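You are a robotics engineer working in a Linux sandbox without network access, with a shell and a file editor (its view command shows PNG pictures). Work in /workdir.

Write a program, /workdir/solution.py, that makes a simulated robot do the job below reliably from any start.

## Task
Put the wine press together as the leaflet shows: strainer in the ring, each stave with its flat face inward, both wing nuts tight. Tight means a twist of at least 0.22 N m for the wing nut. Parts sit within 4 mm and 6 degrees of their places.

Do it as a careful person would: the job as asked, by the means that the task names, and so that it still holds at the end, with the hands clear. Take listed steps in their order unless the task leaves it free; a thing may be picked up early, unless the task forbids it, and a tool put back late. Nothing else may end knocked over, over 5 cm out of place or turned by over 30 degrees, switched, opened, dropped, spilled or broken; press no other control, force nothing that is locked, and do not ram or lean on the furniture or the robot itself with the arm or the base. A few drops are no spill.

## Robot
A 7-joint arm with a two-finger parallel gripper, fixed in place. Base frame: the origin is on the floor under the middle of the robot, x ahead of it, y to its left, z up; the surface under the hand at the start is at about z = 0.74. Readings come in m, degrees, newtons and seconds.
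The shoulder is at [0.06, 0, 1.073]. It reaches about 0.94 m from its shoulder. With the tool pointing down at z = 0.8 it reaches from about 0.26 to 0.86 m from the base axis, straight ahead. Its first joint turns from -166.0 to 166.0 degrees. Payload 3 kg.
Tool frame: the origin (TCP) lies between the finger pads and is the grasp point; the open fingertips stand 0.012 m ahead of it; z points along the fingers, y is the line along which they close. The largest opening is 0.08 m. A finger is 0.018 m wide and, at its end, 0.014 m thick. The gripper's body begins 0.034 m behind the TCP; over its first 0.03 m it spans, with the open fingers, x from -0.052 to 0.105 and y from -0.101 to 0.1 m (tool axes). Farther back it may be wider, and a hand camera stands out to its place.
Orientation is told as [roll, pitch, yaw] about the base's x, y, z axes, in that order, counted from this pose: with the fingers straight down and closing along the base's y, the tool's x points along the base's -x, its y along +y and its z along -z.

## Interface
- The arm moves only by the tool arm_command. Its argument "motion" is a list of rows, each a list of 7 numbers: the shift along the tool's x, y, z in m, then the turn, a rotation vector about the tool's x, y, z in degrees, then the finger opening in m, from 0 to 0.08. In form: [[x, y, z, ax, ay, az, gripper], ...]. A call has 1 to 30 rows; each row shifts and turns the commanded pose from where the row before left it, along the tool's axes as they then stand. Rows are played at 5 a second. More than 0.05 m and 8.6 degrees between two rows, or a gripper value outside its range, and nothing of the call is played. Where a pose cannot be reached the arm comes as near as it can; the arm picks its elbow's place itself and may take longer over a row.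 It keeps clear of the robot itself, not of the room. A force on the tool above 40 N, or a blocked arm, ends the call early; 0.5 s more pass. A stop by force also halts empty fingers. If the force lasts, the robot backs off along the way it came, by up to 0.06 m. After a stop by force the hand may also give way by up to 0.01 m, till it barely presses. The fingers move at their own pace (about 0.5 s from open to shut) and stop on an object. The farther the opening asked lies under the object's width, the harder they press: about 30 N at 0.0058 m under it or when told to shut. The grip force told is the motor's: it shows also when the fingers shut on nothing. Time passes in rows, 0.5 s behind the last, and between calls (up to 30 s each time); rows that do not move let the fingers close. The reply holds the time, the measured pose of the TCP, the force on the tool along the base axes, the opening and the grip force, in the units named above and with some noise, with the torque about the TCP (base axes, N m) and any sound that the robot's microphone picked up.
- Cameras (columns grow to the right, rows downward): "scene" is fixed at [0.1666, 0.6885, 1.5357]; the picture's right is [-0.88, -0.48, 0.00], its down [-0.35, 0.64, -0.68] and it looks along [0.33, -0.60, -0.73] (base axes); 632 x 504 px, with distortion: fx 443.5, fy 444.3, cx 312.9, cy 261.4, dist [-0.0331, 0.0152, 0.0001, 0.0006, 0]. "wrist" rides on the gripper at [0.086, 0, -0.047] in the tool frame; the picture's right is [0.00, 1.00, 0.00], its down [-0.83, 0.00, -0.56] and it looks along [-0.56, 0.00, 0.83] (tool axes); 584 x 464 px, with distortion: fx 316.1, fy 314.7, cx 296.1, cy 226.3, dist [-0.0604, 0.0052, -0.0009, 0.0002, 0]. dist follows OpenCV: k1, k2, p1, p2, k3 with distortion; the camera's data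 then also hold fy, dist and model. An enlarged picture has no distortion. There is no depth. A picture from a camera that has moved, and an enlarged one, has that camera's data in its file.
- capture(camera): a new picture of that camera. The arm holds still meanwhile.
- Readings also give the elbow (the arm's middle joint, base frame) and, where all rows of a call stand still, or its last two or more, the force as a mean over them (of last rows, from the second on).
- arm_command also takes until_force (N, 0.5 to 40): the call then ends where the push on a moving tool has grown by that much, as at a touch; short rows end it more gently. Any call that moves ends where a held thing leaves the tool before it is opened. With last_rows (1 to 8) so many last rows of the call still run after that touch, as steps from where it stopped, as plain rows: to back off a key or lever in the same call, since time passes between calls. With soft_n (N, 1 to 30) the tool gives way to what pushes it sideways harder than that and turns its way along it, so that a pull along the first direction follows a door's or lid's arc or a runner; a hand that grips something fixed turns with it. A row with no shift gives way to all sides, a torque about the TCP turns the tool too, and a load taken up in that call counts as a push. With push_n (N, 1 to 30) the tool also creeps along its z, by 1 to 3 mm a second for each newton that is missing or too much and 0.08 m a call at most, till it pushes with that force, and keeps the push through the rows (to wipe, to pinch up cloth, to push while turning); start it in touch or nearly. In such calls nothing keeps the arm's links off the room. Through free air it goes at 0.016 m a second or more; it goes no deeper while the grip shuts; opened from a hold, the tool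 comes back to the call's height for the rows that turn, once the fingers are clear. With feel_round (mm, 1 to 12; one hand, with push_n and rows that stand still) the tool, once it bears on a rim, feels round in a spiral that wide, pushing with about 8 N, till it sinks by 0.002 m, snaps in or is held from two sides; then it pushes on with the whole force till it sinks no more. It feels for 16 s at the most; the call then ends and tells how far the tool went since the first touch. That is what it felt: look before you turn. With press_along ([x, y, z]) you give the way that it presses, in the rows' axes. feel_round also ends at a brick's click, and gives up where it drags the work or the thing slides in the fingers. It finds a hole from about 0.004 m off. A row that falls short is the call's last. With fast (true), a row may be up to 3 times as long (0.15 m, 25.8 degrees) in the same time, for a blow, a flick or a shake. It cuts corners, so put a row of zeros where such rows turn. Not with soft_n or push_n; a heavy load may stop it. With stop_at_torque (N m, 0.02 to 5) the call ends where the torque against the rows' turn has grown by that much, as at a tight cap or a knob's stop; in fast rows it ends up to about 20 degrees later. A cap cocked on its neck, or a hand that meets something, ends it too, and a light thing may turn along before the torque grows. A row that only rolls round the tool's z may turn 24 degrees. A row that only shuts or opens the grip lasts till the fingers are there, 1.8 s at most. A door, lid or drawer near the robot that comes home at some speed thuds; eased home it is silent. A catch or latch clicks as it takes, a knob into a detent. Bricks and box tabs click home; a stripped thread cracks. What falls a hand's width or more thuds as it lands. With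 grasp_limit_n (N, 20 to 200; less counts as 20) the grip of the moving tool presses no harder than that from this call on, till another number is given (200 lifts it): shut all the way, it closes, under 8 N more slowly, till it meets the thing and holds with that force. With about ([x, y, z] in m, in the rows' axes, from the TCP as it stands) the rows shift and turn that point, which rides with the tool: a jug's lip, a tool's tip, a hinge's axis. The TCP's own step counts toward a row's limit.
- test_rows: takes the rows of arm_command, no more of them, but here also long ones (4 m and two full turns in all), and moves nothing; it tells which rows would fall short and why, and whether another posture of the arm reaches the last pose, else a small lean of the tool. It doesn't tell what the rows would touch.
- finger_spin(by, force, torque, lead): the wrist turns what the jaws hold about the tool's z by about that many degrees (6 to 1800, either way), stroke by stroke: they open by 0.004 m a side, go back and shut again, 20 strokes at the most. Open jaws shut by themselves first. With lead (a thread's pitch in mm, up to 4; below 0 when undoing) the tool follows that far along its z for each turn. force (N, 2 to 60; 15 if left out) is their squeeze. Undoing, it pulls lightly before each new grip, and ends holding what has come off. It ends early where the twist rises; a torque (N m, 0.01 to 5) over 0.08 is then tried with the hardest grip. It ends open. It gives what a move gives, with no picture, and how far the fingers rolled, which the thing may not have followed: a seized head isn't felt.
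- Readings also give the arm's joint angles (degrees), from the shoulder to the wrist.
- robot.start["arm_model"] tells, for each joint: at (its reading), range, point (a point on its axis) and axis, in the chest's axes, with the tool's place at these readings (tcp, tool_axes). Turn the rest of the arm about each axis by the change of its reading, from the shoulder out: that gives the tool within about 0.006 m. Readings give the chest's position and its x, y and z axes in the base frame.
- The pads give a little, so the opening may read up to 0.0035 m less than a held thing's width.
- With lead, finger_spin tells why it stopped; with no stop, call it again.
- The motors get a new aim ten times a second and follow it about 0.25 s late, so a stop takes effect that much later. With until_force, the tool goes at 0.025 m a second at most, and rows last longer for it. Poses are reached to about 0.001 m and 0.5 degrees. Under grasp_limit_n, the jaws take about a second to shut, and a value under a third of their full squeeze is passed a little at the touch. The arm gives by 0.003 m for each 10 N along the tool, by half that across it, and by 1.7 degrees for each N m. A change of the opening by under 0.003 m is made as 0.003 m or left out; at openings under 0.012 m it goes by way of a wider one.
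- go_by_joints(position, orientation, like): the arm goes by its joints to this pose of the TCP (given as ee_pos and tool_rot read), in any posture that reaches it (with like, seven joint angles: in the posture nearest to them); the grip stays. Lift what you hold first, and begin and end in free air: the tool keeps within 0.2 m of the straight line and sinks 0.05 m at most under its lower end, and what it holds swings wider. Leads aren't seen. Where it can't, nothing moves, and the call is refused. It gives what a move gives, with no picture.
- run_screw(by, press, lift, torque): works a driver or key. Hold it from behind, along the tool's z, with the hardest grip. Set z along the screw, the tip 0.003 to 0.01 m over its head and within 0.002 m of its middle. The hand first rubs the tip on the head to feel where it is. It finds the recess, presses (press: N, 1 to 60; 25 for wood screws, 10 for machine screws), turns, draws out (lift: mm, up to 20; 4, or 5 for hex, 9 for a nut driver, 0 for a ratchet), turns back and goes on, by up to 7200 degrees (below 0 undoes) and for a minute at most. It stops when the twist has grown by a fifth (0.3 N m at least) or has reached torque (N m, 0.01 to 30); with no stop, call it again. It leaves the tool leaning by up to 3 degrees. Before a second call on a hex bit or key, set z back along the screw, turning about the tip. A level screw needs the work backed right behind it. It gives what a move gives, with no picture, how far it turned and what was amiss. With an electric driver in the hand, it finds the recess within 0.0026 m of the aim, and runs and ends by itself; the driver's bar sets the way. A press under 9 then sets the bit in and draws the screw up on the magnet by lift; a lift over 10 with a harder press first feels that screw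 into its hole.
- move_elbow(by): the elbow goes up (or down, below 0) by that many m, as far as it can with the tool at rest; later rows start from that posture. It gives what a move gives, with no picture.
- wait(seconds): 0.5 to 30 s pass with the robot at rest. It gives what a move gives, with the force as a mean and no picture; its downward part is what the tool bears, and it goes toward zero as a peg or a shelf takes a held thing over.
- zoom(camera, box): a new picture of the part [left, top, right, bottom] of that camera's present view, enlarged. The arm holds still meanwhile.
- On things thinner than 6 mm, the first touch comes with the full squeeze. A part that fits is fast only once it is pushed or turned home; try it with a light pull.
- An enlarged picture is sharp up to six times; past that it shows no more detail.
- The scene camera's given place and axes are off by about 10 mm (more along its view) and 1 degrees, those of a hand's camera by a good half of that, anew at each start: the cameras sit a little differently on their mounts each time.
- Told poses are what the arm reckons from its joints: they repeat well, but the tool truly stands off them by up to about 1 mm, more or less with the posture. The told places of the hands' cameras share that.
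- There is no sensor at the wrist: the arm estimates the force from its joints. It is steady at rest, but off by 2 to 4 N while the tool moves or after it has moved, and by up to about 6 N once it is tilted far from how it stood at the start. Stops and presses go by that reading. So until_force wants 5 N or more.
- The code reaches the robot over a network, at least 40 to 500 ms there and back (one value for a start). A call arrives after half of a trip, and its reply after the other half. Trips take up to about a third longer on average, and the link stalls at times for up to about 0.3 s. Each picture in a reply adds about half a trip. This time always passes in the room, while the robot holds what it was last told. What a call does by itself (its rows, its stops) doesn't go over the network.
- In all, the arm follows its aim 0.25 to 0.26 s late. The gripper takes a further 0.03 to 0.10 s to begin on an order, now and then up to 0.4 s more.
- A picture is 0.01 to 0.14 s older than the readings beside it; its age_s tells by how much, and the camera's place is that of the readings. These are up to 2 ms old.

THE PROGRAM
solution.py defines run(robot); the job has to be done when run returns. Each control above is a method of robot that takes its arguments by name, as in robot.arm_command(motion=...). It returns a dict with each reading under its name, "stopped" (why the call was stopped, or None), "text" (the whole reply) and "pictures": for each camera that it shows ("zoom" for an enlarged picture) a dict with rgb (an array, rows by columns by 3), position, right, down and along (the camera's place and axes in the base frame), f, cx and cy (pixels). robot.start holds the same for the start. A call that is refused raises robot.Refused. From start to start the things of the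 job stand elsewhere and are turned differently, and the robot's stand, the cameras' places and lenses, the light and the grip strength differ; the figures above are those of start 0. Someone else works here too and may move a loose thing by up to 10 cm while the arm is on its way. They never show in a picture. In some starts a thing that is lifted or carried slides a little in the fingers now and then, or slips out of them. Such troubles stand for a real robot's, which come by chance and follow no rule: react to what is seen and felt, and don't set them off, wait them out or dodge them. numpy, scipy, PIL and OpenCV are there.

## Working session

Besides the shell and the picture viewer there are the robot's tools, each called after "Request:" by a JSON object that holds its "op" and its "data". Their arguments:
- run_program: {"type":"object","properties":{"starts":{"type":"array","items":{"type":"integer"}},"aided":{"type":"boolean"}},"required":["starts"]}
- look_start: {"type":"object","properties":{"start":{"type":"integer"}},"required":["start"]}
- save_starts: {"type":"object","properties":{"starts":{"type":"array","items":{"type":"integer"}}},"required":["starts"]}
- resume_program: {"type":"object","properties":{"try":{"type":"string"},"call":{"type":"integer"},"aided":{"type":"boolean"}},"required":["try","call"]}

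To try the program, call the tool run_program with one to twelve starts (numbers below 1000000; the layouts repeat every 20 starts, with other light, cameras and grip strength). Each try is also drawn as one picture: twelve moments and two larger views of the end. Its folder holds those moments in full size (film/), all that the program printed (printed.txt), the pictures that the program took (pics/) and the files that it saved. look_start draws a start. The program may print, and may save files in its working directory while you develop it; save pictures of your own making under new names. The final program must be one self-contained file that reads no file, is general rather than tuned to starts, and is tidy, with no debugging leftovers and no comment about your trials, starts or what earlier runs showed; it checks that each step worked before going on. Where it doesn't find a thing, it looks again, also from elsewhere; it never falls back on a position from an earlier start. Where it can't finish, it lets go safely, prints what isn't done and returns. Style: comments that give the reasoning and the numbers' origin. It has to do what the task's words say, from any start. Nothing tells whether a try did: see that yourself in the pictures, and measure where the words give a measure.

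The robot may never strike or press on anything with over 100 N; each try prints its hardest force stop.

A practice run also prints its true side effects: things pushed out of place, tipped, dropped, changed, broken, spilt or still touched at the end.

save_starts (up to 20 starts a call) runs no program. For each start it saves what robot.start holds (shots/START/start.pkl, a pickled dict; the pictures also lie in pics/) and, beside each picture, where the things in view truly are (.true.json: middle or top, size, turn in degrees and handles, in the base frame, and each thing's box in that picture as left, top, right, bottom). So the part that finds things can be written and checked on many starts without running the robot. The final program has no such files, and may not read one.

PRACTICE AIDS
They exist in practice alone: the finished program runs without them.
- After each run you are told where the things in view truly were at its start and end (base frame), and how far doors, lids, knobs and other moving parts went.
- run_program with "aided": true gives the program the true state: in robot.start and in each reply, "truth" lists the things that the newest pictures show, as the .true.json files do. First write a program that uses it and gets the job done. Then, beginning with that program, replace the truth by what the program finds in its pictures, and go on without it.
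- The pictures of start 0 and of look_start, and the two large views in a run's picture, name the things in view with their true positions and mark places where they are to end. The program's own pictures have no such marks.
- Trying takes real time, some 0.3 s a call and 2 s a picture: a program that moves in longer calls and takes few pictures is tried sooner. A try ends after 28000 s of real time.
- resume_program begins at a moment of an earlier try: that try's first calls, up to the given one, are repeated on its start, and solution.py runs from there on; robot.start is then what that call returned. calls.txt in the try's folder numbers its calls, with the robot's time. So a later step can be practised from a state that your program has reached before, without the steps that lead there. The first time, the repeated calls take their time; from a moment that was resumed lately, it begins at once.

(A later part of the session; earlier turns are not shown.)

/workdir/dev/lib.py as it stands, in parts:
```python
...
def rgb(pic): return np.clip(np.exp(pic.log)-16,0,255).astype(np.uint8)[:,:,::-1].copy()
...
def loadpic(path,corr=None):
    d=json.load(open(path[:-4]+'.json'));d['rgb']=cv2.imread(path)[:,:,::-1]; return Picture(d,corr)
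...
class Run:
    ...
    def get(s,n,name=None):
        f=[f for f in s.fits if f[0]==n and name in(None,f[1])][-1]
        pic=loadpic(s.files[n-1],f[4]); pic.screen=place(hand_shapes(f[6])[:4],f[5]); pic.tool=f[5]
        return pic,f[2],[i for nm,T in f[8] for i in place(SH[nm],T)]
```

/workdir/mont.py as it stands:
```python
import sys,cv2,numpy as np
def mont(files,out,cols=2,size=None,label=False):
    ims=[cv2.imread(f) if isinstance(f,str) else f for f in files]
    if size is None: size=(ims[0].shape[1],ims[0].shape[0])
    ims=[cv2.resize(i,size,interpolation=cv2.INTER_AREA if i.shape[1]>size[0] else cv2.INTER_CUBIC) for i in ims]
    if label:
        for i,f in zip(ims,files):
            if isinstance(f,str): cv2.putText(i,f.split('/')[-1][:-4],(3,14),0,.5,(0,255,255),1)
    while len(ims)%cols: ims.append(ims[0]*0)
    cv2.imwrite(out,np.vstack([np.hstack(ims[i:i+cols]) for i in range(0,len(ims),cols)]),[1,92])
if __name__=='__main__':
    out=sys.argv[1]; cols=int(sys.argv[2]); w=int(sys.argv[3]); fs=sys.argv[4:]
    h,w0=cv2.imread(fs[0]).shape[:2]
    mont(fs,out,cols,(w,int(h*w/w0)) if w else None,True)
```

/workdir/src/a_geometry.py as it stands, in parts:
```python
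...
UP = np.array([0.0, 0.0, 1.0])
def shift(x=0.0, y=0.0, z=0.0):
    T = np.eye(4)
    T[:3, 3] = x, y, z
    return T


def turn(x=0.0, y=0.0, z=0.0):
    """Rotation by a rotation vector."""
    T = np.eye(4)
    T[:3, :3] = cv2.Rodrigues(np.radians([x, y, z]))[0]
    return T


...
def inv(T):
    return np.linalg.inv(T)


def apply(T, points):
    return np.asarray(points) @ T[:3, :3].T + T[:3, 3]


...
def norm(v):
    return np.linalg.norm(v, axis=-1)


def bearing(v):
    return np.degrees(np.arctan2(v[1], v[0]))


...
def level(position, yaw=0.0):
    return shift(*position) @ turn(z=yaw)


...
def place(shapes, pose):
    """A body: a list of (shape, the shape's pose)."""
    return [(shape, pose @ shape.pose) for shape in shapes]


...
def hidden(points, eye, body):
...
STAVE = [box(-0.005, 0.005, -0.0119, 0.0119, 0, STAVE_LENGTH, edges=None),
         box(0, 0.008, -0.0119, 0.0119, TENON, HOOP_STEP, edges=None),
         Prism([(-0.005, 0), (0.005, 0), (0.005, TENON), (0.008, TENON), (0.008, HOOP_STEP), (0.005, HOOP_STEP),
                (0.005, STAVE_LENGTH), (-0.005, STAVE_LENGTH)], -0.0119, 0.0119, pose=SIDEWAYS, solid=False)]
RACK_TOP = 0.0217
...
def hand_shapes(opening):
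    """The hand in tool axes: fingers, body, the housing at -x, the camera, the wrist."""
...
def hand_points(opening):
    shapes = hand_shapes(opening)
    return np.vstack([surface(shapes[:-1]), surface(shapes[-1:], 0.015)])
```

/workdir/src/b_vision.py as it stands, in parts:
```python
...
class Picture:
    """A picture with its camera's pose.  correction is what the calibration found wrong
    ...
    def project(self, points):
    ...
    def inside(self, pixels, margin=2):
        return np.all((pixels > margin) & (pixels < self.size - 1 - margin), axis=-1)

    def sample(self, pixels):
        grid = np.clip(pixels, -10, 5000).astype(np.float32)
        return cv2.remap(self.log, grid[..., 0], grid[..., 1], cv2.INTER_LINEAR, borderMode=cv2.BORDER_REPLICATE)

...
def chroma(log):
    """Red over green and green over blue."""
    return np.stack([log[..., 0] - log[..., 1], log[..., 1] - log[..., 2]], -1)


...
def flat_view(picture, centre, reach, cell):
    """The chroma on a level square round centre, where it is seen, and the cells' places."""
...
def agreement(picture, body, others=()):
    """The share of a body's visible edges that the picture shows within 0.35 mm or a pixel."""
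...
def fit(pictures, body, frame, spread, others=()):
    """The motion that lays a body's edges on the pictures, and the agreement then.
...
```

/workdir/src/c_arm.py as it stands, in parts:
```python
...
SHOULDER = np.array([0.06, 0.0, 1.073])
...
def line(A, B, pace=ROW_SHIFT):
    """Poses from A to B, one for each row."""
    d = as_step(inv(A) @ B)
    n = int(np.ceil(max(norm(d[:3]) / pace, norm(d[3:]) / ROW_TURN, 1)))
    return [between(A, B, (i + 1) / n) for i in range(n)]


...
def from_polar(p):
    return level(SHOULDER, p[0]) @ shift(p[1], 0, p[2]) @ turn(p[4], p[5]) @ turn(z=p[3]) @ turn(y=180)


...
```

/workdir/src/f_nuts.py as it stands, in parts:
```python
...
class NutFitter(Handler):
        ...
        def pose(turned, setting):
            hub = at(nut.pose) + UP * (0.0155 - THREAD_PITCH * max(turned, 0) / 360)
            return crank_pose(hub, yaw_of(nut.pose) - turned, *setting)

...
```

View /workdir/v/b.jpg

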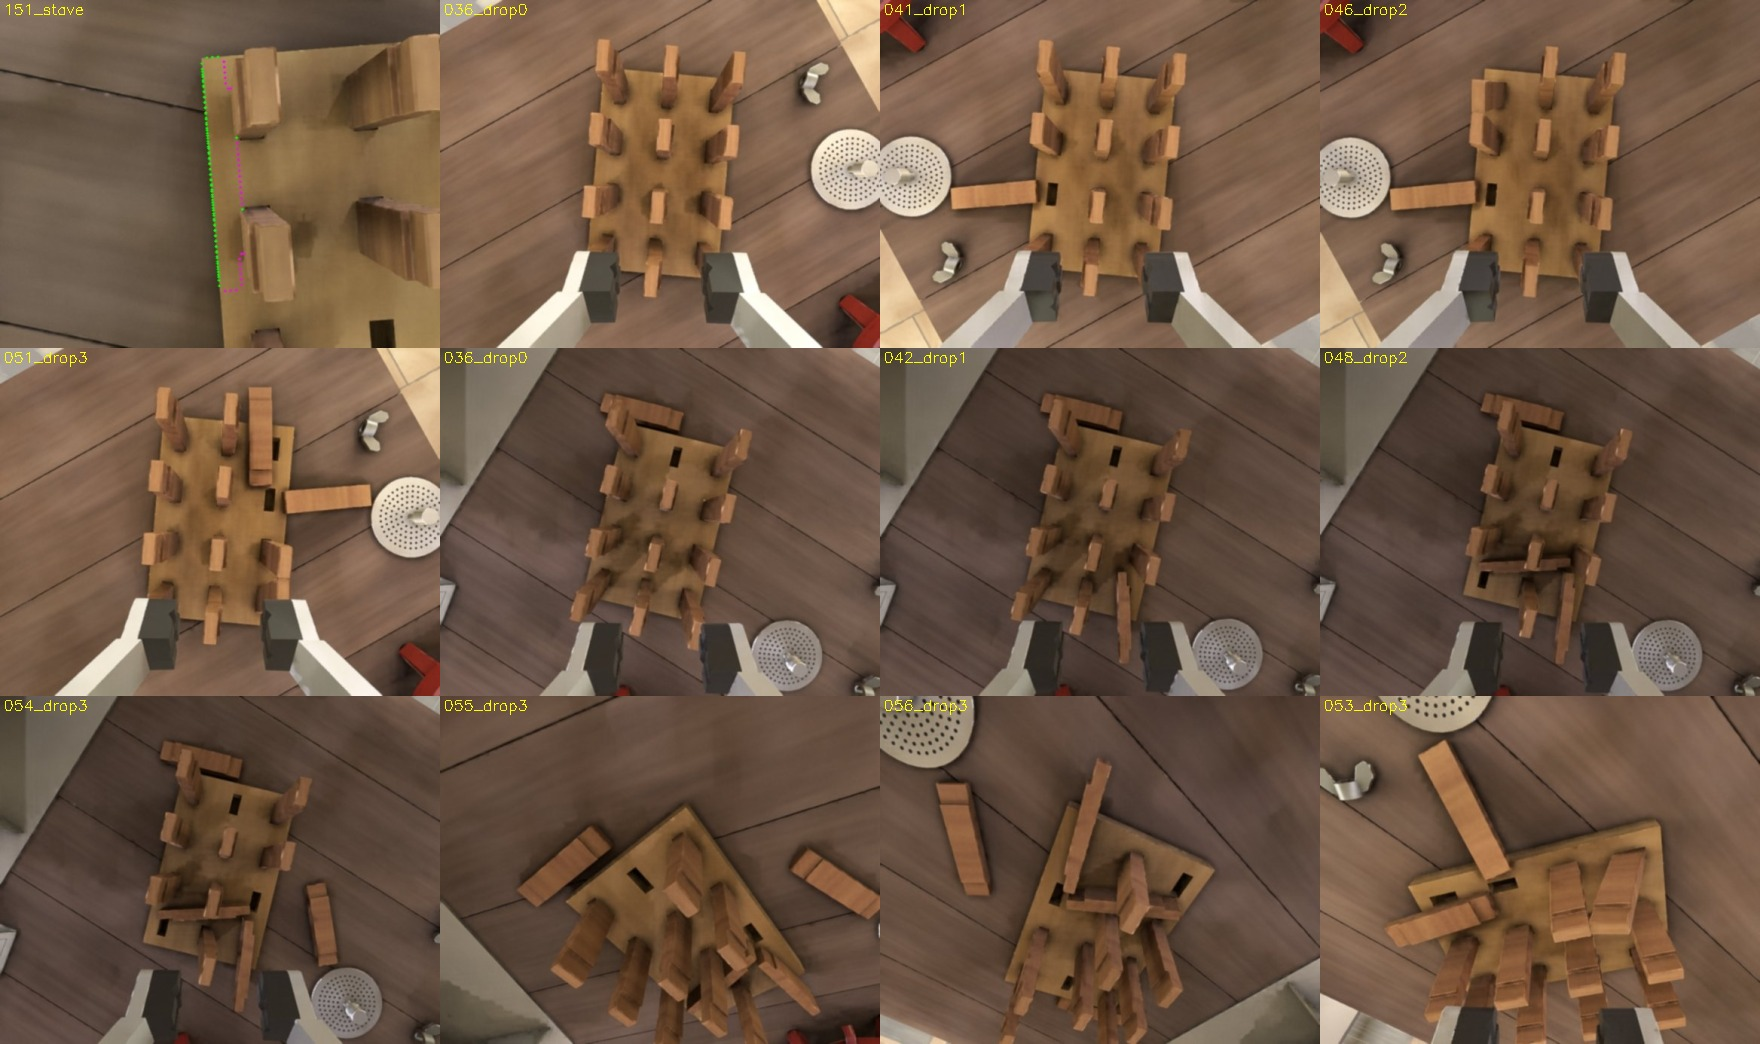

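```bash
cd /workdir; cat > dev/t4.py <<'E'
from lib import *
def overviews(run):
    d=glob.glob(f'/workdir/runs/{run}*')[0]
    fs=[f for f in sorted(glob.glob(d+'/pics/*_wrist.png'),key=lambda f:int(f.split('/')[-1].split('_')[0])) if '/000_' not in f][:3]
    return [loadpic(f,np.zeros(6)) for f in fs]
def screen(p):
    mount=np.eye(4); mount[:3,:3]=np.array([[0,1,0],[-.83,0,-.56],[-.56,0,.83]]).T; mount[:3,3]=.086,0,-.047
    p.screen=place(hand_shapes(.08)[:4],p.told@inv(mount))
RUNS=['019_start2','022_start4','023_start6','023_start11','022_start12','020_start16','018_start0','016_start15']
if __name__=='__main__':
  rows=[]
  for run in RUNS:
    ps=overviews(run); [screen(p) for p in ps]
    tint=np.median(np.vstack([(lambda c,s,_:c[s])(*flat_view(p,p.eye*[1,1,0]+[0,0,.74],.15,.01)) for p in ps]),0)
    mid=bearing(ps[1].eye-SHOULDER); row=[]
    u,v=np.meshgrid(np.arange(1.0,-1.0,-.007),np.arange(1.1,-.1,-.007)); pts=apply(level([.06,0,.74],mid),np.stack([v,u,0*u],-1))
    im=np.zeros((*u.shape,3),np.uint8); ch=im.copy(); best=np.full(u.shape,9.)
    for p in ps:
        px=p.project(pts); seen=p.inside(px); seen[seen]=~hidden(pts[seen],p.eye,p.screen); L=p.sample(px); d=norm(pts-p.eye); use=seen&(d<best); best[use]=d[use]
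        im[use]=np.clip(np.exp(L)-16,0,255)[use][:,::-1]; c=chroma(L)-tint
        ch[use]=np.clip(np.stack([128-600*c[...,1],np.where(norm(c)<.07,220,60),128+600*c[...,0]],-1),0,255)[use]
    print(run,tint); rows.append(np.hstack([im,ch]))
  cv2.imwrite('/workdir/v/a.jpg',np.vstack([np.hstack(rows[k:k+2]) for k in range(0,len(rows),2)]))
E
cd dev; python3 t4.py
```

```text
019_start2 [0.1889 0.0992]
022_start4 [0.2123 0.1446]
023_start6 [0.124  0.1011]
023_start11 [0.1313 0.1055]
022_start12 [0.2026 0.1101]
020_start16 [0.1669 0.132 ]
018_start0 [0.1832 0.1576]
016_start15 [0.1533 0.127 ]
```

View /workdir/v/a.jpg

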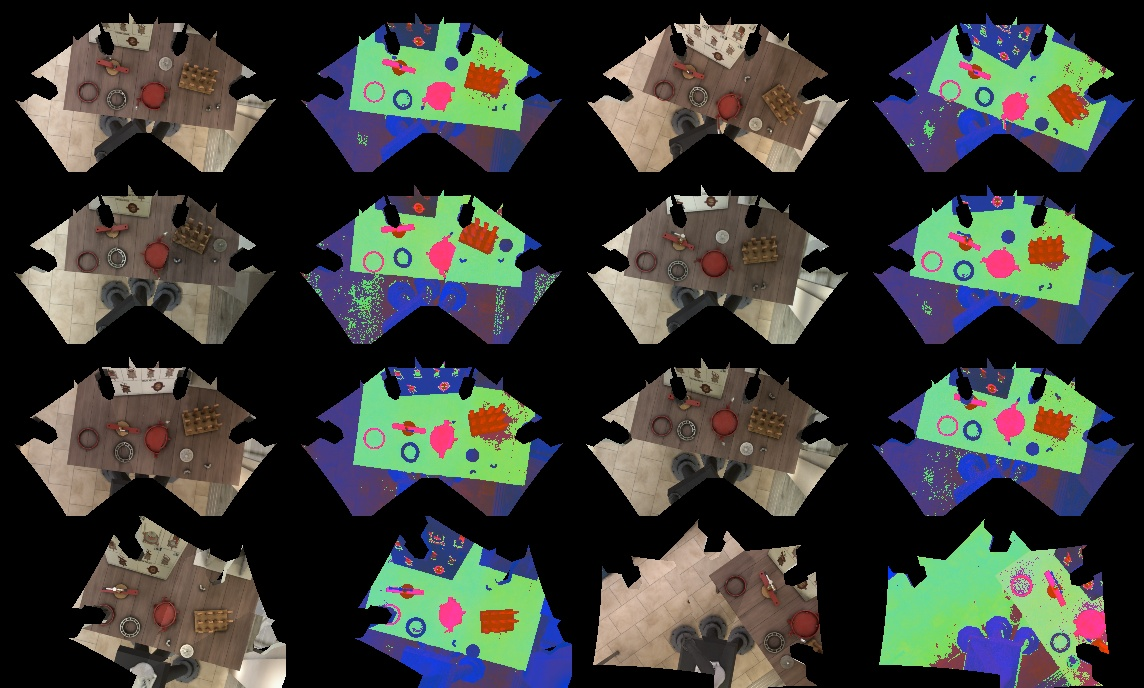

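```bash
cd /workdir; python3 - <<'E'
import cv2,numpy as np
a=cv2.imread('shots/0/pics/000_scene.png')[20:380,0:440]; b=cv2.imread('shots/15/pics/000_scene.png')[0:360,192:632]
im=np.hstack([cv2.resize(x,None,fx=2,fy=2,interpolation=cv2.INTER_CUBIC) for x in (a,b)])
for x in range(0,1760,100): cv2.line(im,(x,0),(x,8),(0,255,255)); cv2.putText(im,str(x),(x+2,18),0,.4,(0,255,255))
for y in range(0,720,100): cv2.line(im,(0,y),(8,y),(0,255,255)); cv2.putText(im,str(y),(10,y+4),0,.4,(0,255,255))
cv2.imwrite('v/a.jpg',im)
E
```

```text
(no output)
```

View /workdir/v/a.jpg

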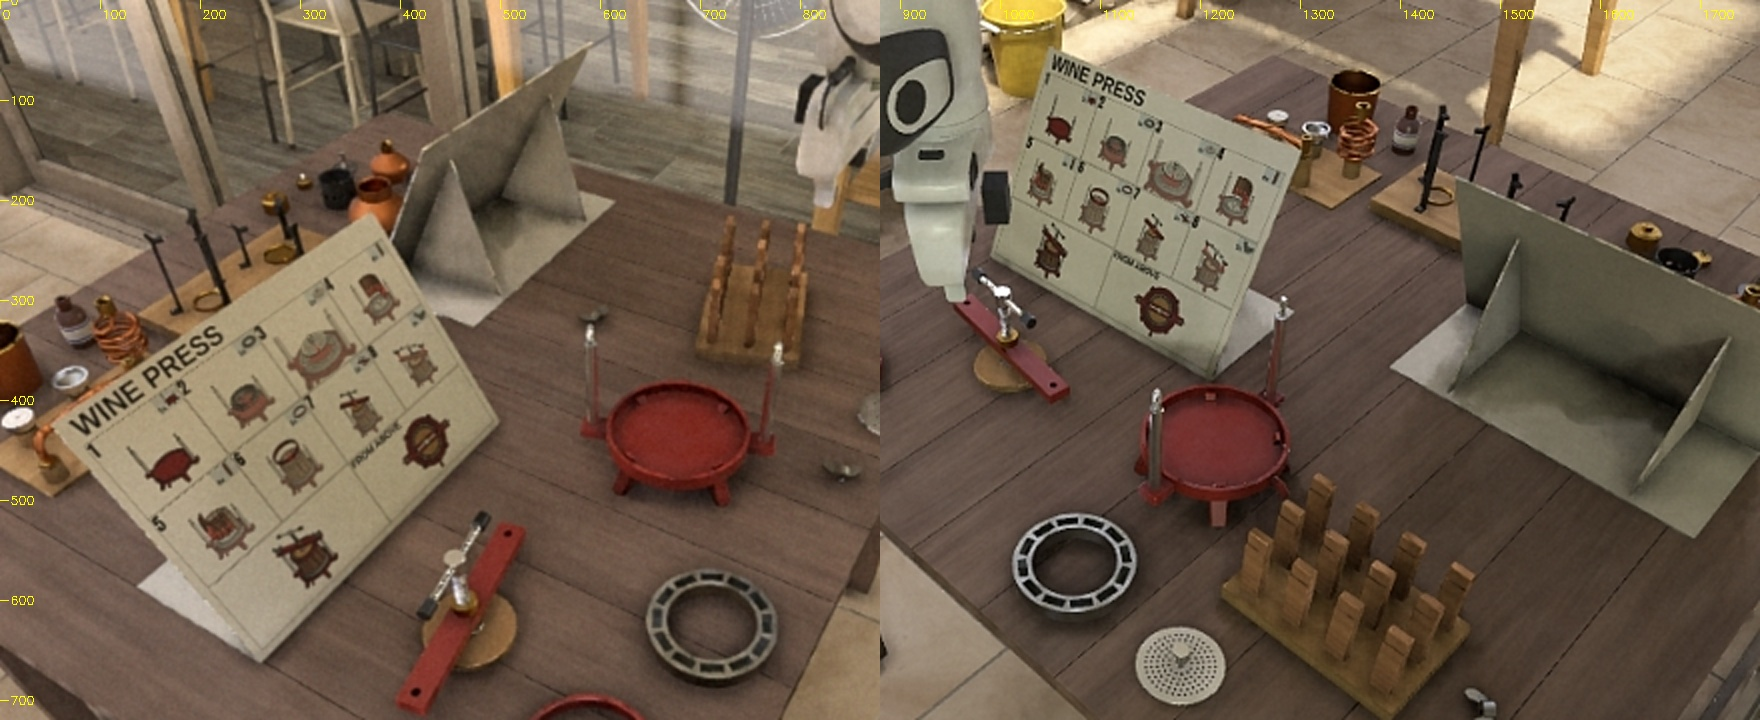

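```bash
cd /workdir; cat > dev/t5.py <<'E'
from lib import *
from t4 import overviews
def ray(p,px):
    r=least_squares(lambda x:p.project(apply(p.pose,[*x,1]))-px,[0,0]).x; return p.pose[:3,:3]@[*r,1]
def hit(p,px,n,o): d=ray(p,px); return p.eye+d*((o-p.eye)@n)/(d@n)
def sc(i): return Picture(pickle.load(open(f'/workdir/shots/{i}/start.pkl','rb'))['pictures']['scene'])
O=np.array([0,0,.74])
for i,off,sets in((0,(0,20),[((262,662),(498,425),(52,420),(367,213)),((473,326),(614,200),(422,148),(590,40))]),(15,(192-440,0),[((992,255),(1215,375),(1049,47),(1300,147)),((1391,366),(1694,536),(1456,178),None)])):
    p=sc(i)
    for a,b,c,d in sets:
        f=lambda q:np.array(q)/2+off
        A,B=hit(p,f(a),UP,O),hit(p,f(b),UP,O); u=(B-A)/norm(B-A); back=np.cross(UP,u)
        print(i,'width',norm(B-A).round(3),[ (lambda X:(round((X-Q)@back,3),round(X[2]-.74,3)))(hit(p,f(t),u,Q)) for t,Q in((c,A),(d,B)) if t])
# pillar in start 11
w0=loadpic('/workdir/runs/023_start11/pics/000_wrist.png',np.zeros(6)); w1=overviews('023_start11')[0]
cor=hit(w1,(94,177),UP,O); e=hit(w1,(226,463),UP,O); u=(e-cor)/norm(e-cor); out=np.cross(u,UP)
print('corner',cor,'along',u)
for px in((218,115),(248,140),(255,150)):
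    X=hit(w0,px,UP,O*0); print('pillar foot',X,'along',(X-cor)@u,'out',(X-cor)@out)
T=from_polar([bearing([.6373-.06,-.0763]),np.hypot(.5773,.0763),1.1396-1.073,8,-4,31]); Q=apply(T,hand_points(.0175)); print('hand out',((Q-cor)@out).max(),((Q-cor)@u)[((Q-cor)@out).argmax()])
E
cd dev; python3 t5.py
```

```text
0 width 0.415 [(np.float64(0.141), np.float64(0.275)), (np.float64(0.154), np.float64(0.262))]
0 width 0.416 [(np.float64(0.04), np.float64(0.265)), (np.float64(0.04), np.float64(0.263))]
15 width 0.414 [(np.float64(0.146), np.float64(0.258)), (np.float64(0.136), np.float64(0.265))]
15 width 0.417 [(np.float64(0.035), np.float64(0.261))]
corner [ 0.5983 -0.1702  0.74  ] along [0.7352 0.6779 0.    ]
pillar foot [ 0.5902 -0.3106  0.    ] along -0.10115867511941617 out 0.0976625429440399
pillar foot [ 0.6851 -0.2084  0.    ] along 0.03793662411620472 out 0.08691271245174721
pillar foot [ 0.7251 -0.1846  0.    ] along 0.08349891400489594 out 0.09648630304599984
hand out 0.09587603971657861 0.1826498213524537
```

```bash
cd /workdir; cat > dev/t6.py <<'E'
from lib import *
R=Run('023_start6')
F=[f for f in R.fits if f[1]=='stave']
seen=set(); ims=[]
for f in F:
    if f[0] in seen: continue
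    seen.add(f[0])
held=[f[0] for f in F if f[7]]; print(sorted(seen)[:30], held[:12])
ns=sorted(seen)
for n in (ns[0],ns[1],ns[2],ns[3],ns[4],ns[6]):
    pic,pose,others=R.get(n,'stave'); ims.append(rgb(pic))
cv2.imwrite('/workdir/v/a.jpg',np.vstack([np.hstack(ims[:3]),np.hstack(ims[3:])]))
E
cd dev; python3 t6.py
```

```text
[12, 34, 35, 36, 39, 41, 42, 44, 45, 46, 49, 51, 52, 54, 55, 56, 59, 61, 62, 64, 65, 67, 68, 70, 71, 72, 75, 77, 78, 80] [36, 39, 41, 46, 49, 51, 56, 59, 61, 61, 62, 64]
```

View /workdir/v/a.jpg

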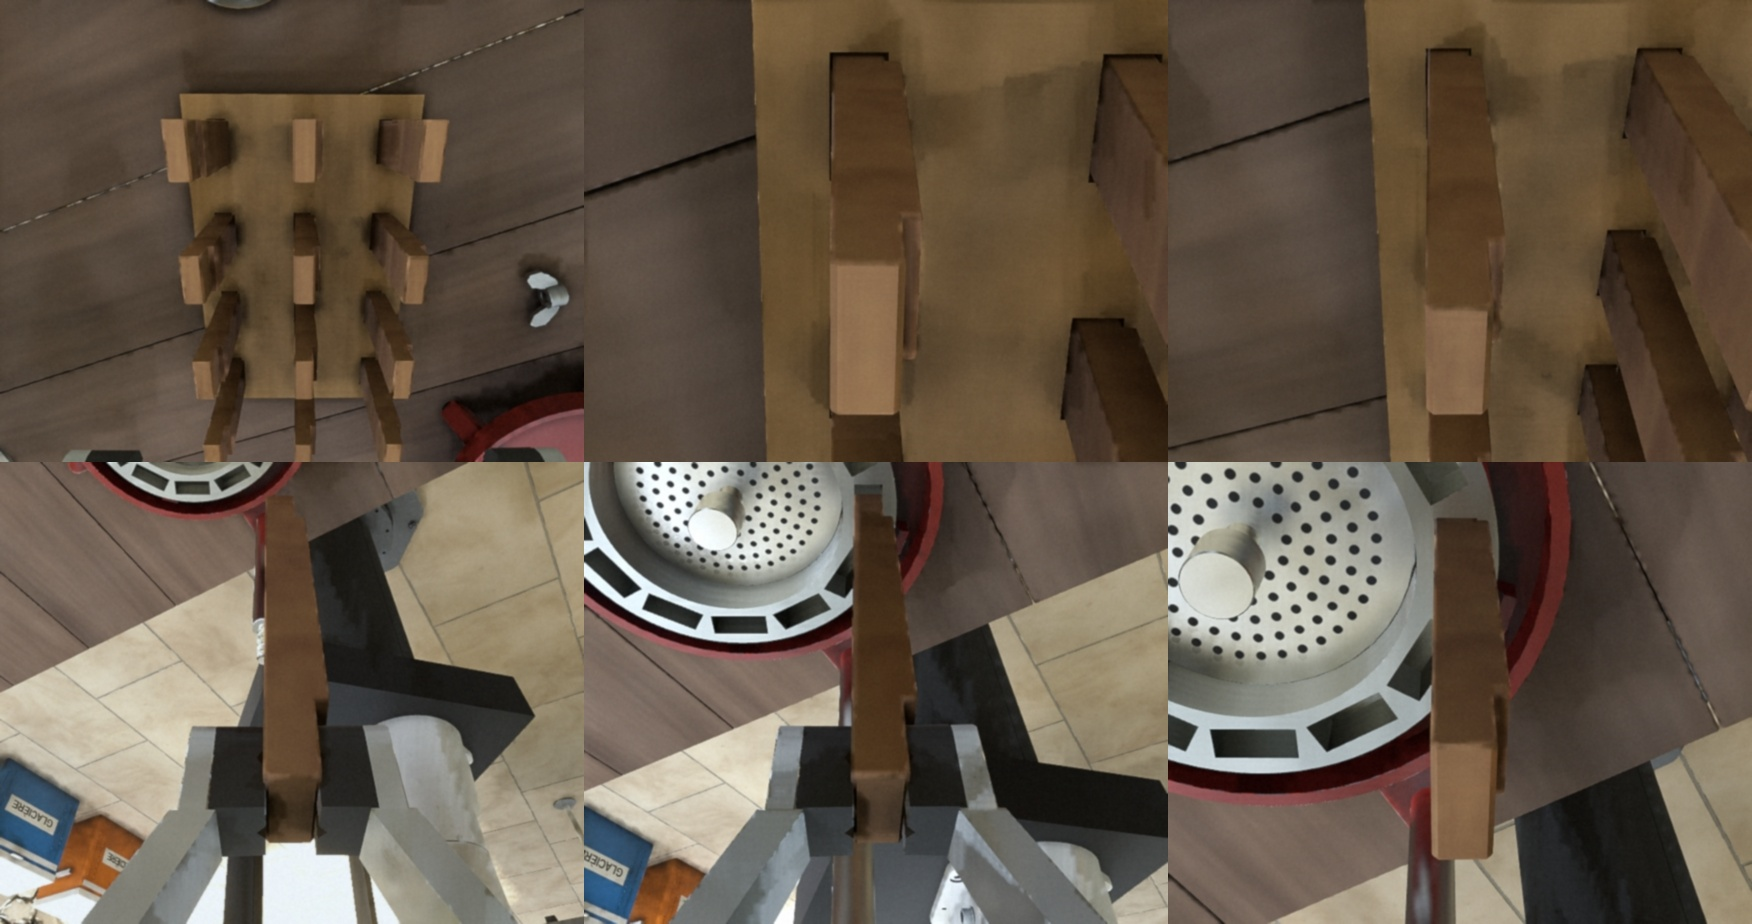

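```bash
cd /workdir; cat > dev/t7.py <<'E'
from lib import *
def drops(run):
    R=Run(run); out=[]
    for k,n,corr,pose,rack,tint,table,truth in pickle.load(open(R.dir+'/drops.pkl','rb')):
        p=loadpic(R.files[n-1],corr); p.screen=place(hand_shapes(.03)[:4],pose); out.append((k,p,rack,tint,table,truth))
    return out
if __name__=='__main__':
  rows=[]
  for run in('022_start12','022_start4'):
    Dd=drops(run)[-3:]
    for t in Dd[0][5]:
        if 'oak' in t['name'] and t['tilt']>80:
            print(t)
            c=np.array(t['centre']); best=None
            for roll in(0,90,180,270):
              for yaw in range(0,180,10):
                T=level(c,yaw)@turn(x=roll)@turn(y=90)@shift(-.0015,0,-.0525)
                s=sum(agreement(p,place(STAVE,T)) for _,p,*_ in Dd)
                if best is None or s>best[0]: best=(s,yaw)
            tr=[]
            for roll in(0,90,180,270):
              for yaw in (t['yaw'],t['yaw']+90):
                T=level(c,yaw)@turn(x=roll)@turn(y=90)@shift(-.0015,0,-.0525)
                M,s=fit([d[1] for d in Dd],place(STAVE,T),level(c,yaw),[.001,.001,.001,2,5,3]); tr.append((s,roll,M@T))
            s,roll,T=max(tr,key=lambda x:x[0]); print(roll,s,np.round([x[0] for x in tr],2))
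            row=[]
            for _,p,*_ in Dd:
                u,v=np.meshgrid(np.arange(-.008,.113,.0002),np.arange(-.018,.018,.0002))
                P=np.stack([0*u+.0065,v,u],-1) if roll in(0,180) else np.stack([v,0*u+.0119*np.sign(T[2,1]),u],-1)
                im=np.clip((np.exp(p.sample(p.project(apply(T,P))))-16)*1.4,0,255).astype(np.uint8)[:,:,::-1].copy()
                for z in(0,.015,.09,.105): x=int((z+.008)/.0002); im[:14,x]=im[-14:,x]=(0,255,255)
                row.append(im)
            rows.append(np.hstack(row))
  cv2.imwrite('/workdir/v/a.jpg',np.vstack(rows))
E
cd dev; python3 t7.py
```

```text
{'name': 'oak stave', 'centre': [0.566, -0.243, 0.772], 'size': [0.013, 0.024, 0.105], 'yaw': -155.0, 'tilt': 90, 'foot_top_z': [0.76, 0.784]}
270 0.8745764223292314 [0.22 0.31 0.17 0.67 0.24 0.31 0.19 0.87]
{'name': 'oak stave', 'centre': [0.5, -0.331, 0.746], 'size': [0.013, 0.024, 0.105], 'yaw': -139.0, 'tilt': 90, 'foot_top_z': [0.74, 0.753]}
180 0.7663398692810458 [0.05 0.71 0.07 0.33 0.05 0.77 0.09 0.36]
{'name': 'oak stave', 'centre': [0.745, -0.429, 0.746], 'size': [0.013, 0.024, 0.105], 'yaw': 37.0, 'tilt': 90, 'foot_top_z': [0.74, 0.753]}
180 0.3420875778155065 [0.32 0.14 0.24 0.27 0.34 0.17 0.23 0.25]
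{'name': 'oak stave', 'centre': [0.638, -0.269, 0.772], 'size': [0.013, 0.024, 0.105], 'yaw': 125.0, 'tilt': 90, 'foot_top_z': [0.76, 0.784]}
270 0.6867024985002513 [0.28 0.42 0.3  0.52 0.29 0.37 0.32 0.69]
{'name': 'oak stave', 'centre': [0.523, 0.105, 0.754], 'size': [0.013, 0.024, 0.105], 'yaw': 11.0, 'tilt': 102, 'foot_top_z': [0.737, 0.772]}
180 0.6975877192982457 [0.66 0.07 0.2  0.04 0.7  0.06 0.22 0.07]
{'name': 'oak stave', 'centre': [0.614, 0.063, 0.766], 'size': [0.013, 0.024, 0.105], 'yaw': -12.0, 'tilt': 90, 'foot_top_z': [0.76, 0.773]}
0 0.23853270498840118 [0.22 0.24 0.22 0.24 0.19 0.2  0.18 0.17]
```

View /workdir/v/a.jpg

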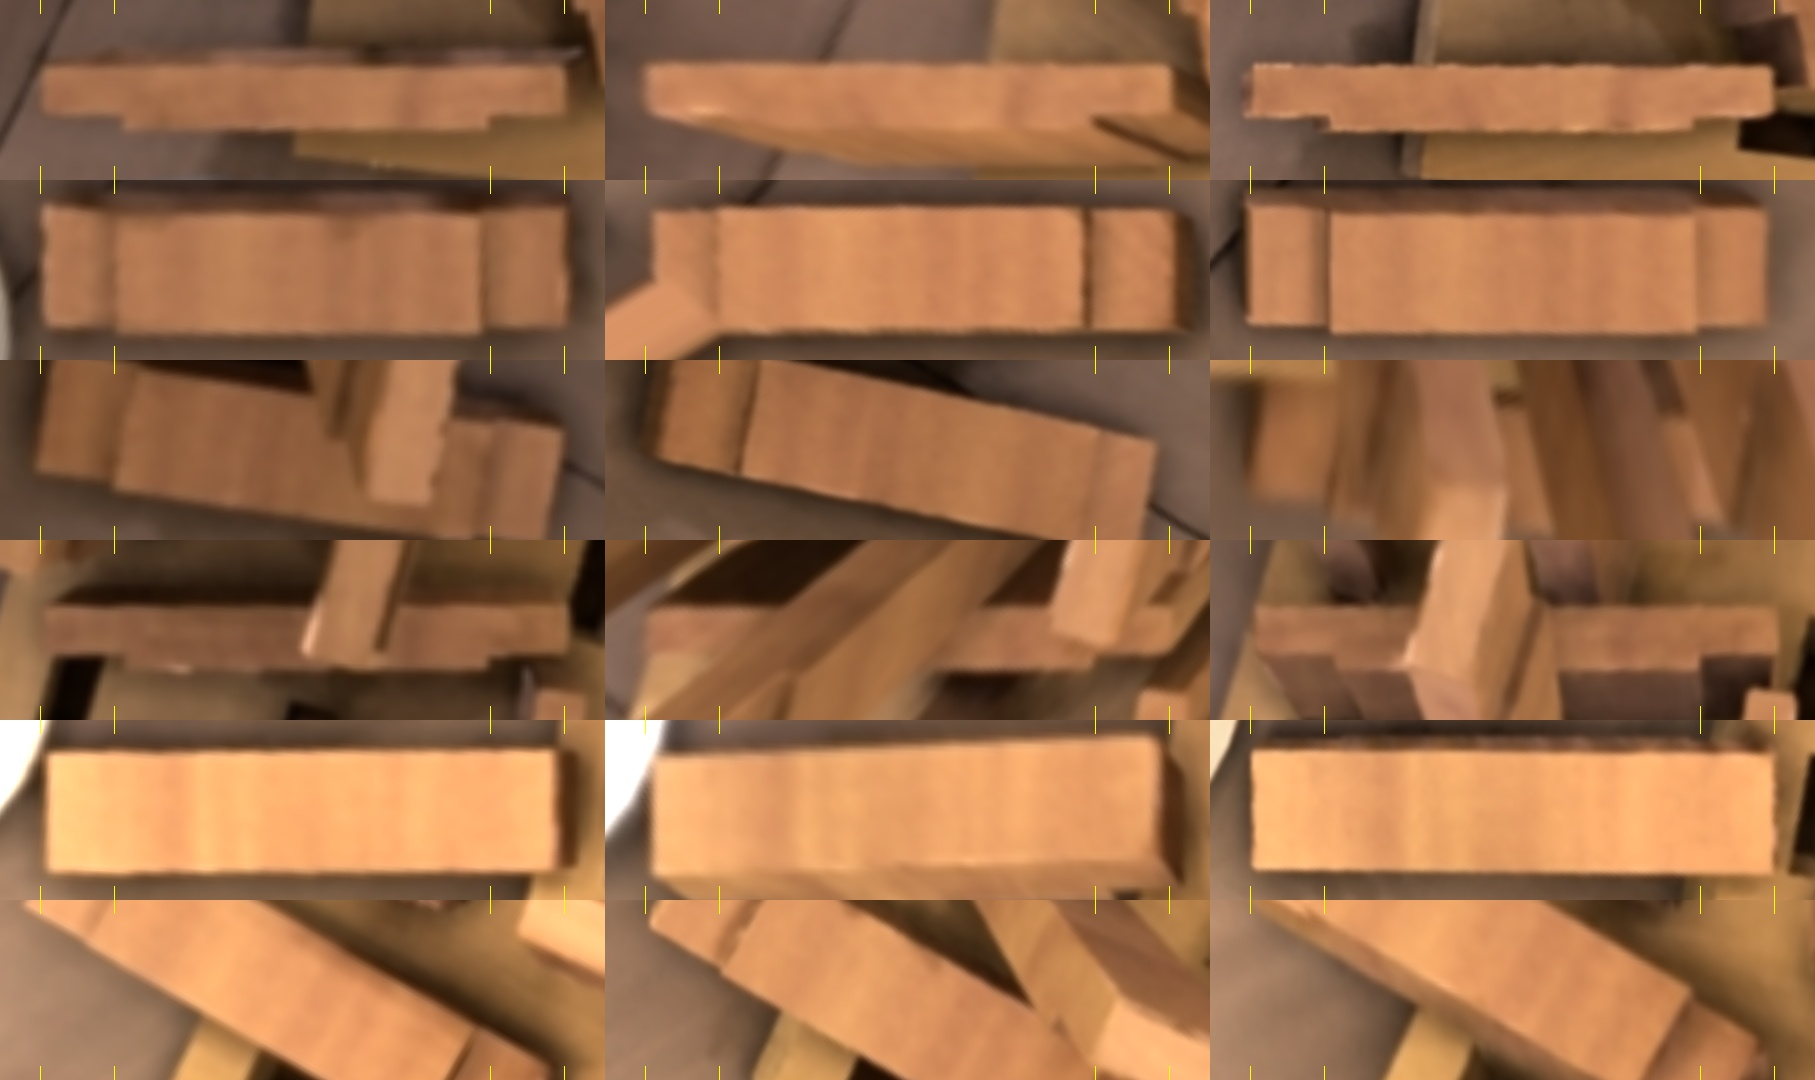

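```bash
cd /workdir; cat > dev/t8.py <<'E'
from lib import *
from t4 import overviews,screen
ims=[]
for run in ['019_start2','022_start4','023_start6','022_start12','020_start16','021_start11']:
    R=Run(run); ps=overviews(run); [screen(p) for p in ps]
    tint=np.median(np.vstack([(lambda c,s,_:c[s])(*flat_view(p,p.eye*[1,1,0]+[0,0,.74],.15,.01)) for p in ps]),0)
    n=[f[0] for f in R.fits if f[1]=='stave'][0]; f=[f for f in R.fits if f[0]==n][-1]; pic,pose,others=R.get(n)
    st=[T for nm,T in f[8] if nm=='stave']; rack=[T for nm,T in f[8] if nm=='rack'][0]; body=others+place(STAVE,pose)
    def col(P): P=P[~hidden(P,pic.eye,body)]; px=pic.project(P); px=px[pic.inside(px)]; L=pic.sample(px[None])[0]; return L
    side=np.array([[x,y,z] for z in np.arange(.025,.085,.005) for x,y in((.0015,.0119),(.0015,-.0119),(-.005,0),(.008,0))]); top=np.array([[x,y,.105] for x in(-.002,.002) for y in(-.007,0,.007)])
    g=np.array([[x,y,RACK_TOP] for x in np.arange(-.065,.066,.005) for y in np.arange(-.1,.1,.005)])
    o=[]
    for nm,P in(('side',np.vstack([apply(T,side) for T in st])),('top',np.vstack([apply(T,top) for T in st])),('rack',apply(rack,g))):
        L=col(P); c=chroma(L)-tint; d=c[:,0]-c[:,1]; o.append(f'{nm} {np.median(c,0).round(2)} hue {np.percentile(np.degrees(np.arctan2(chroma(L)[:,1],chroma(L)[:,0])),[10,50,90]).round(0)} d {np.percentile(d,[10,50,90]).round(2)}')
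    print(run,tint.round(2),*o,sep='\n   ')
E
cd dev; python3 t8.py
```

```text
019_start2
   [0.19 0.1 ]
   side [0.14 0.2 ] hue [35. 40. 48.] d [-0.12 -0.04 -0.  ]
   top [0.08 0.21] hue [48. 49. 50.] d [-0.15 -0.13 -0.12]
   rack [0.09 0.27] hue [50. 53. 56.] d [-0.22 -0.19 -0.14]
022_start4
   [0.21 0.14]
   side [0.13 0.24] hue [41. 48. 51.] d [-0.15 -0.11 -0.03]
   top [0.09 0.21] hue [49. 49. 51.] d [-0.13 -0.12 -0.11]
   rack [0.09 0.28] hue [51. 54. 57.] d [-0.22 -0.19 -0.14]
023_start6
   [0.12 0.1 ]
   side [0.14 0.24] hue [42. 52. 55.] d [-0.14 -0.09  0.  ]
   top [0.11 0.2 ] hue [50. 51. 53.] d [-0.1  -0.08 -0.07]
   rack [0.08 0.23] hue [56. 59. 61.] d [-0.19 -0.15 -0.12]
022_start12
   [0.2  0.11]
   side [0.15 0.22] hue [39. 43. 48.] d [-0.13 -0.07 -0.03]
   top [0.11 0.21] hue [44. 46. 47.] d [-0.11 -0.1  -0.09]
   rack [0.08 0.26] hue [50. 53. 55.] d [-0.22 -0.18 -0.14]
020_start16
   [0.17 0.13]
   side [0.13 0.24] hue [42. 51. 54.] d [-0.15 -0.1  -0.  ]
   top [0.09 0.2 ] hue [51. 52. 53.] d [-0.12 -0.11 -0.1 ]
   rack [0.09 0.25] hue [54. 57. 59.] d [-0.21 -0.17 -0.13]Traceback (most recent call last):
  File "/workdir/dev/t8.py", line 5, in <module>
    R=Run(run); ps=overviews(run); [screen(p) for p in ps]
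  File "/workdir/dev/lib.py", line 18, in __init__
    s.dir=glob.glob(f'/workdir/runs/{name}*')[0]; s.fits=pickle.load(open(s.dir+'/fits.pkl','rb'))
                                                                     ~~~~^^^^^^^^^^^^^^^^^^^^^^^^
FileNotFoundError: [Errno 2] No such file or directory: '/workdir/runs/021_start11/fits.pkl'
```

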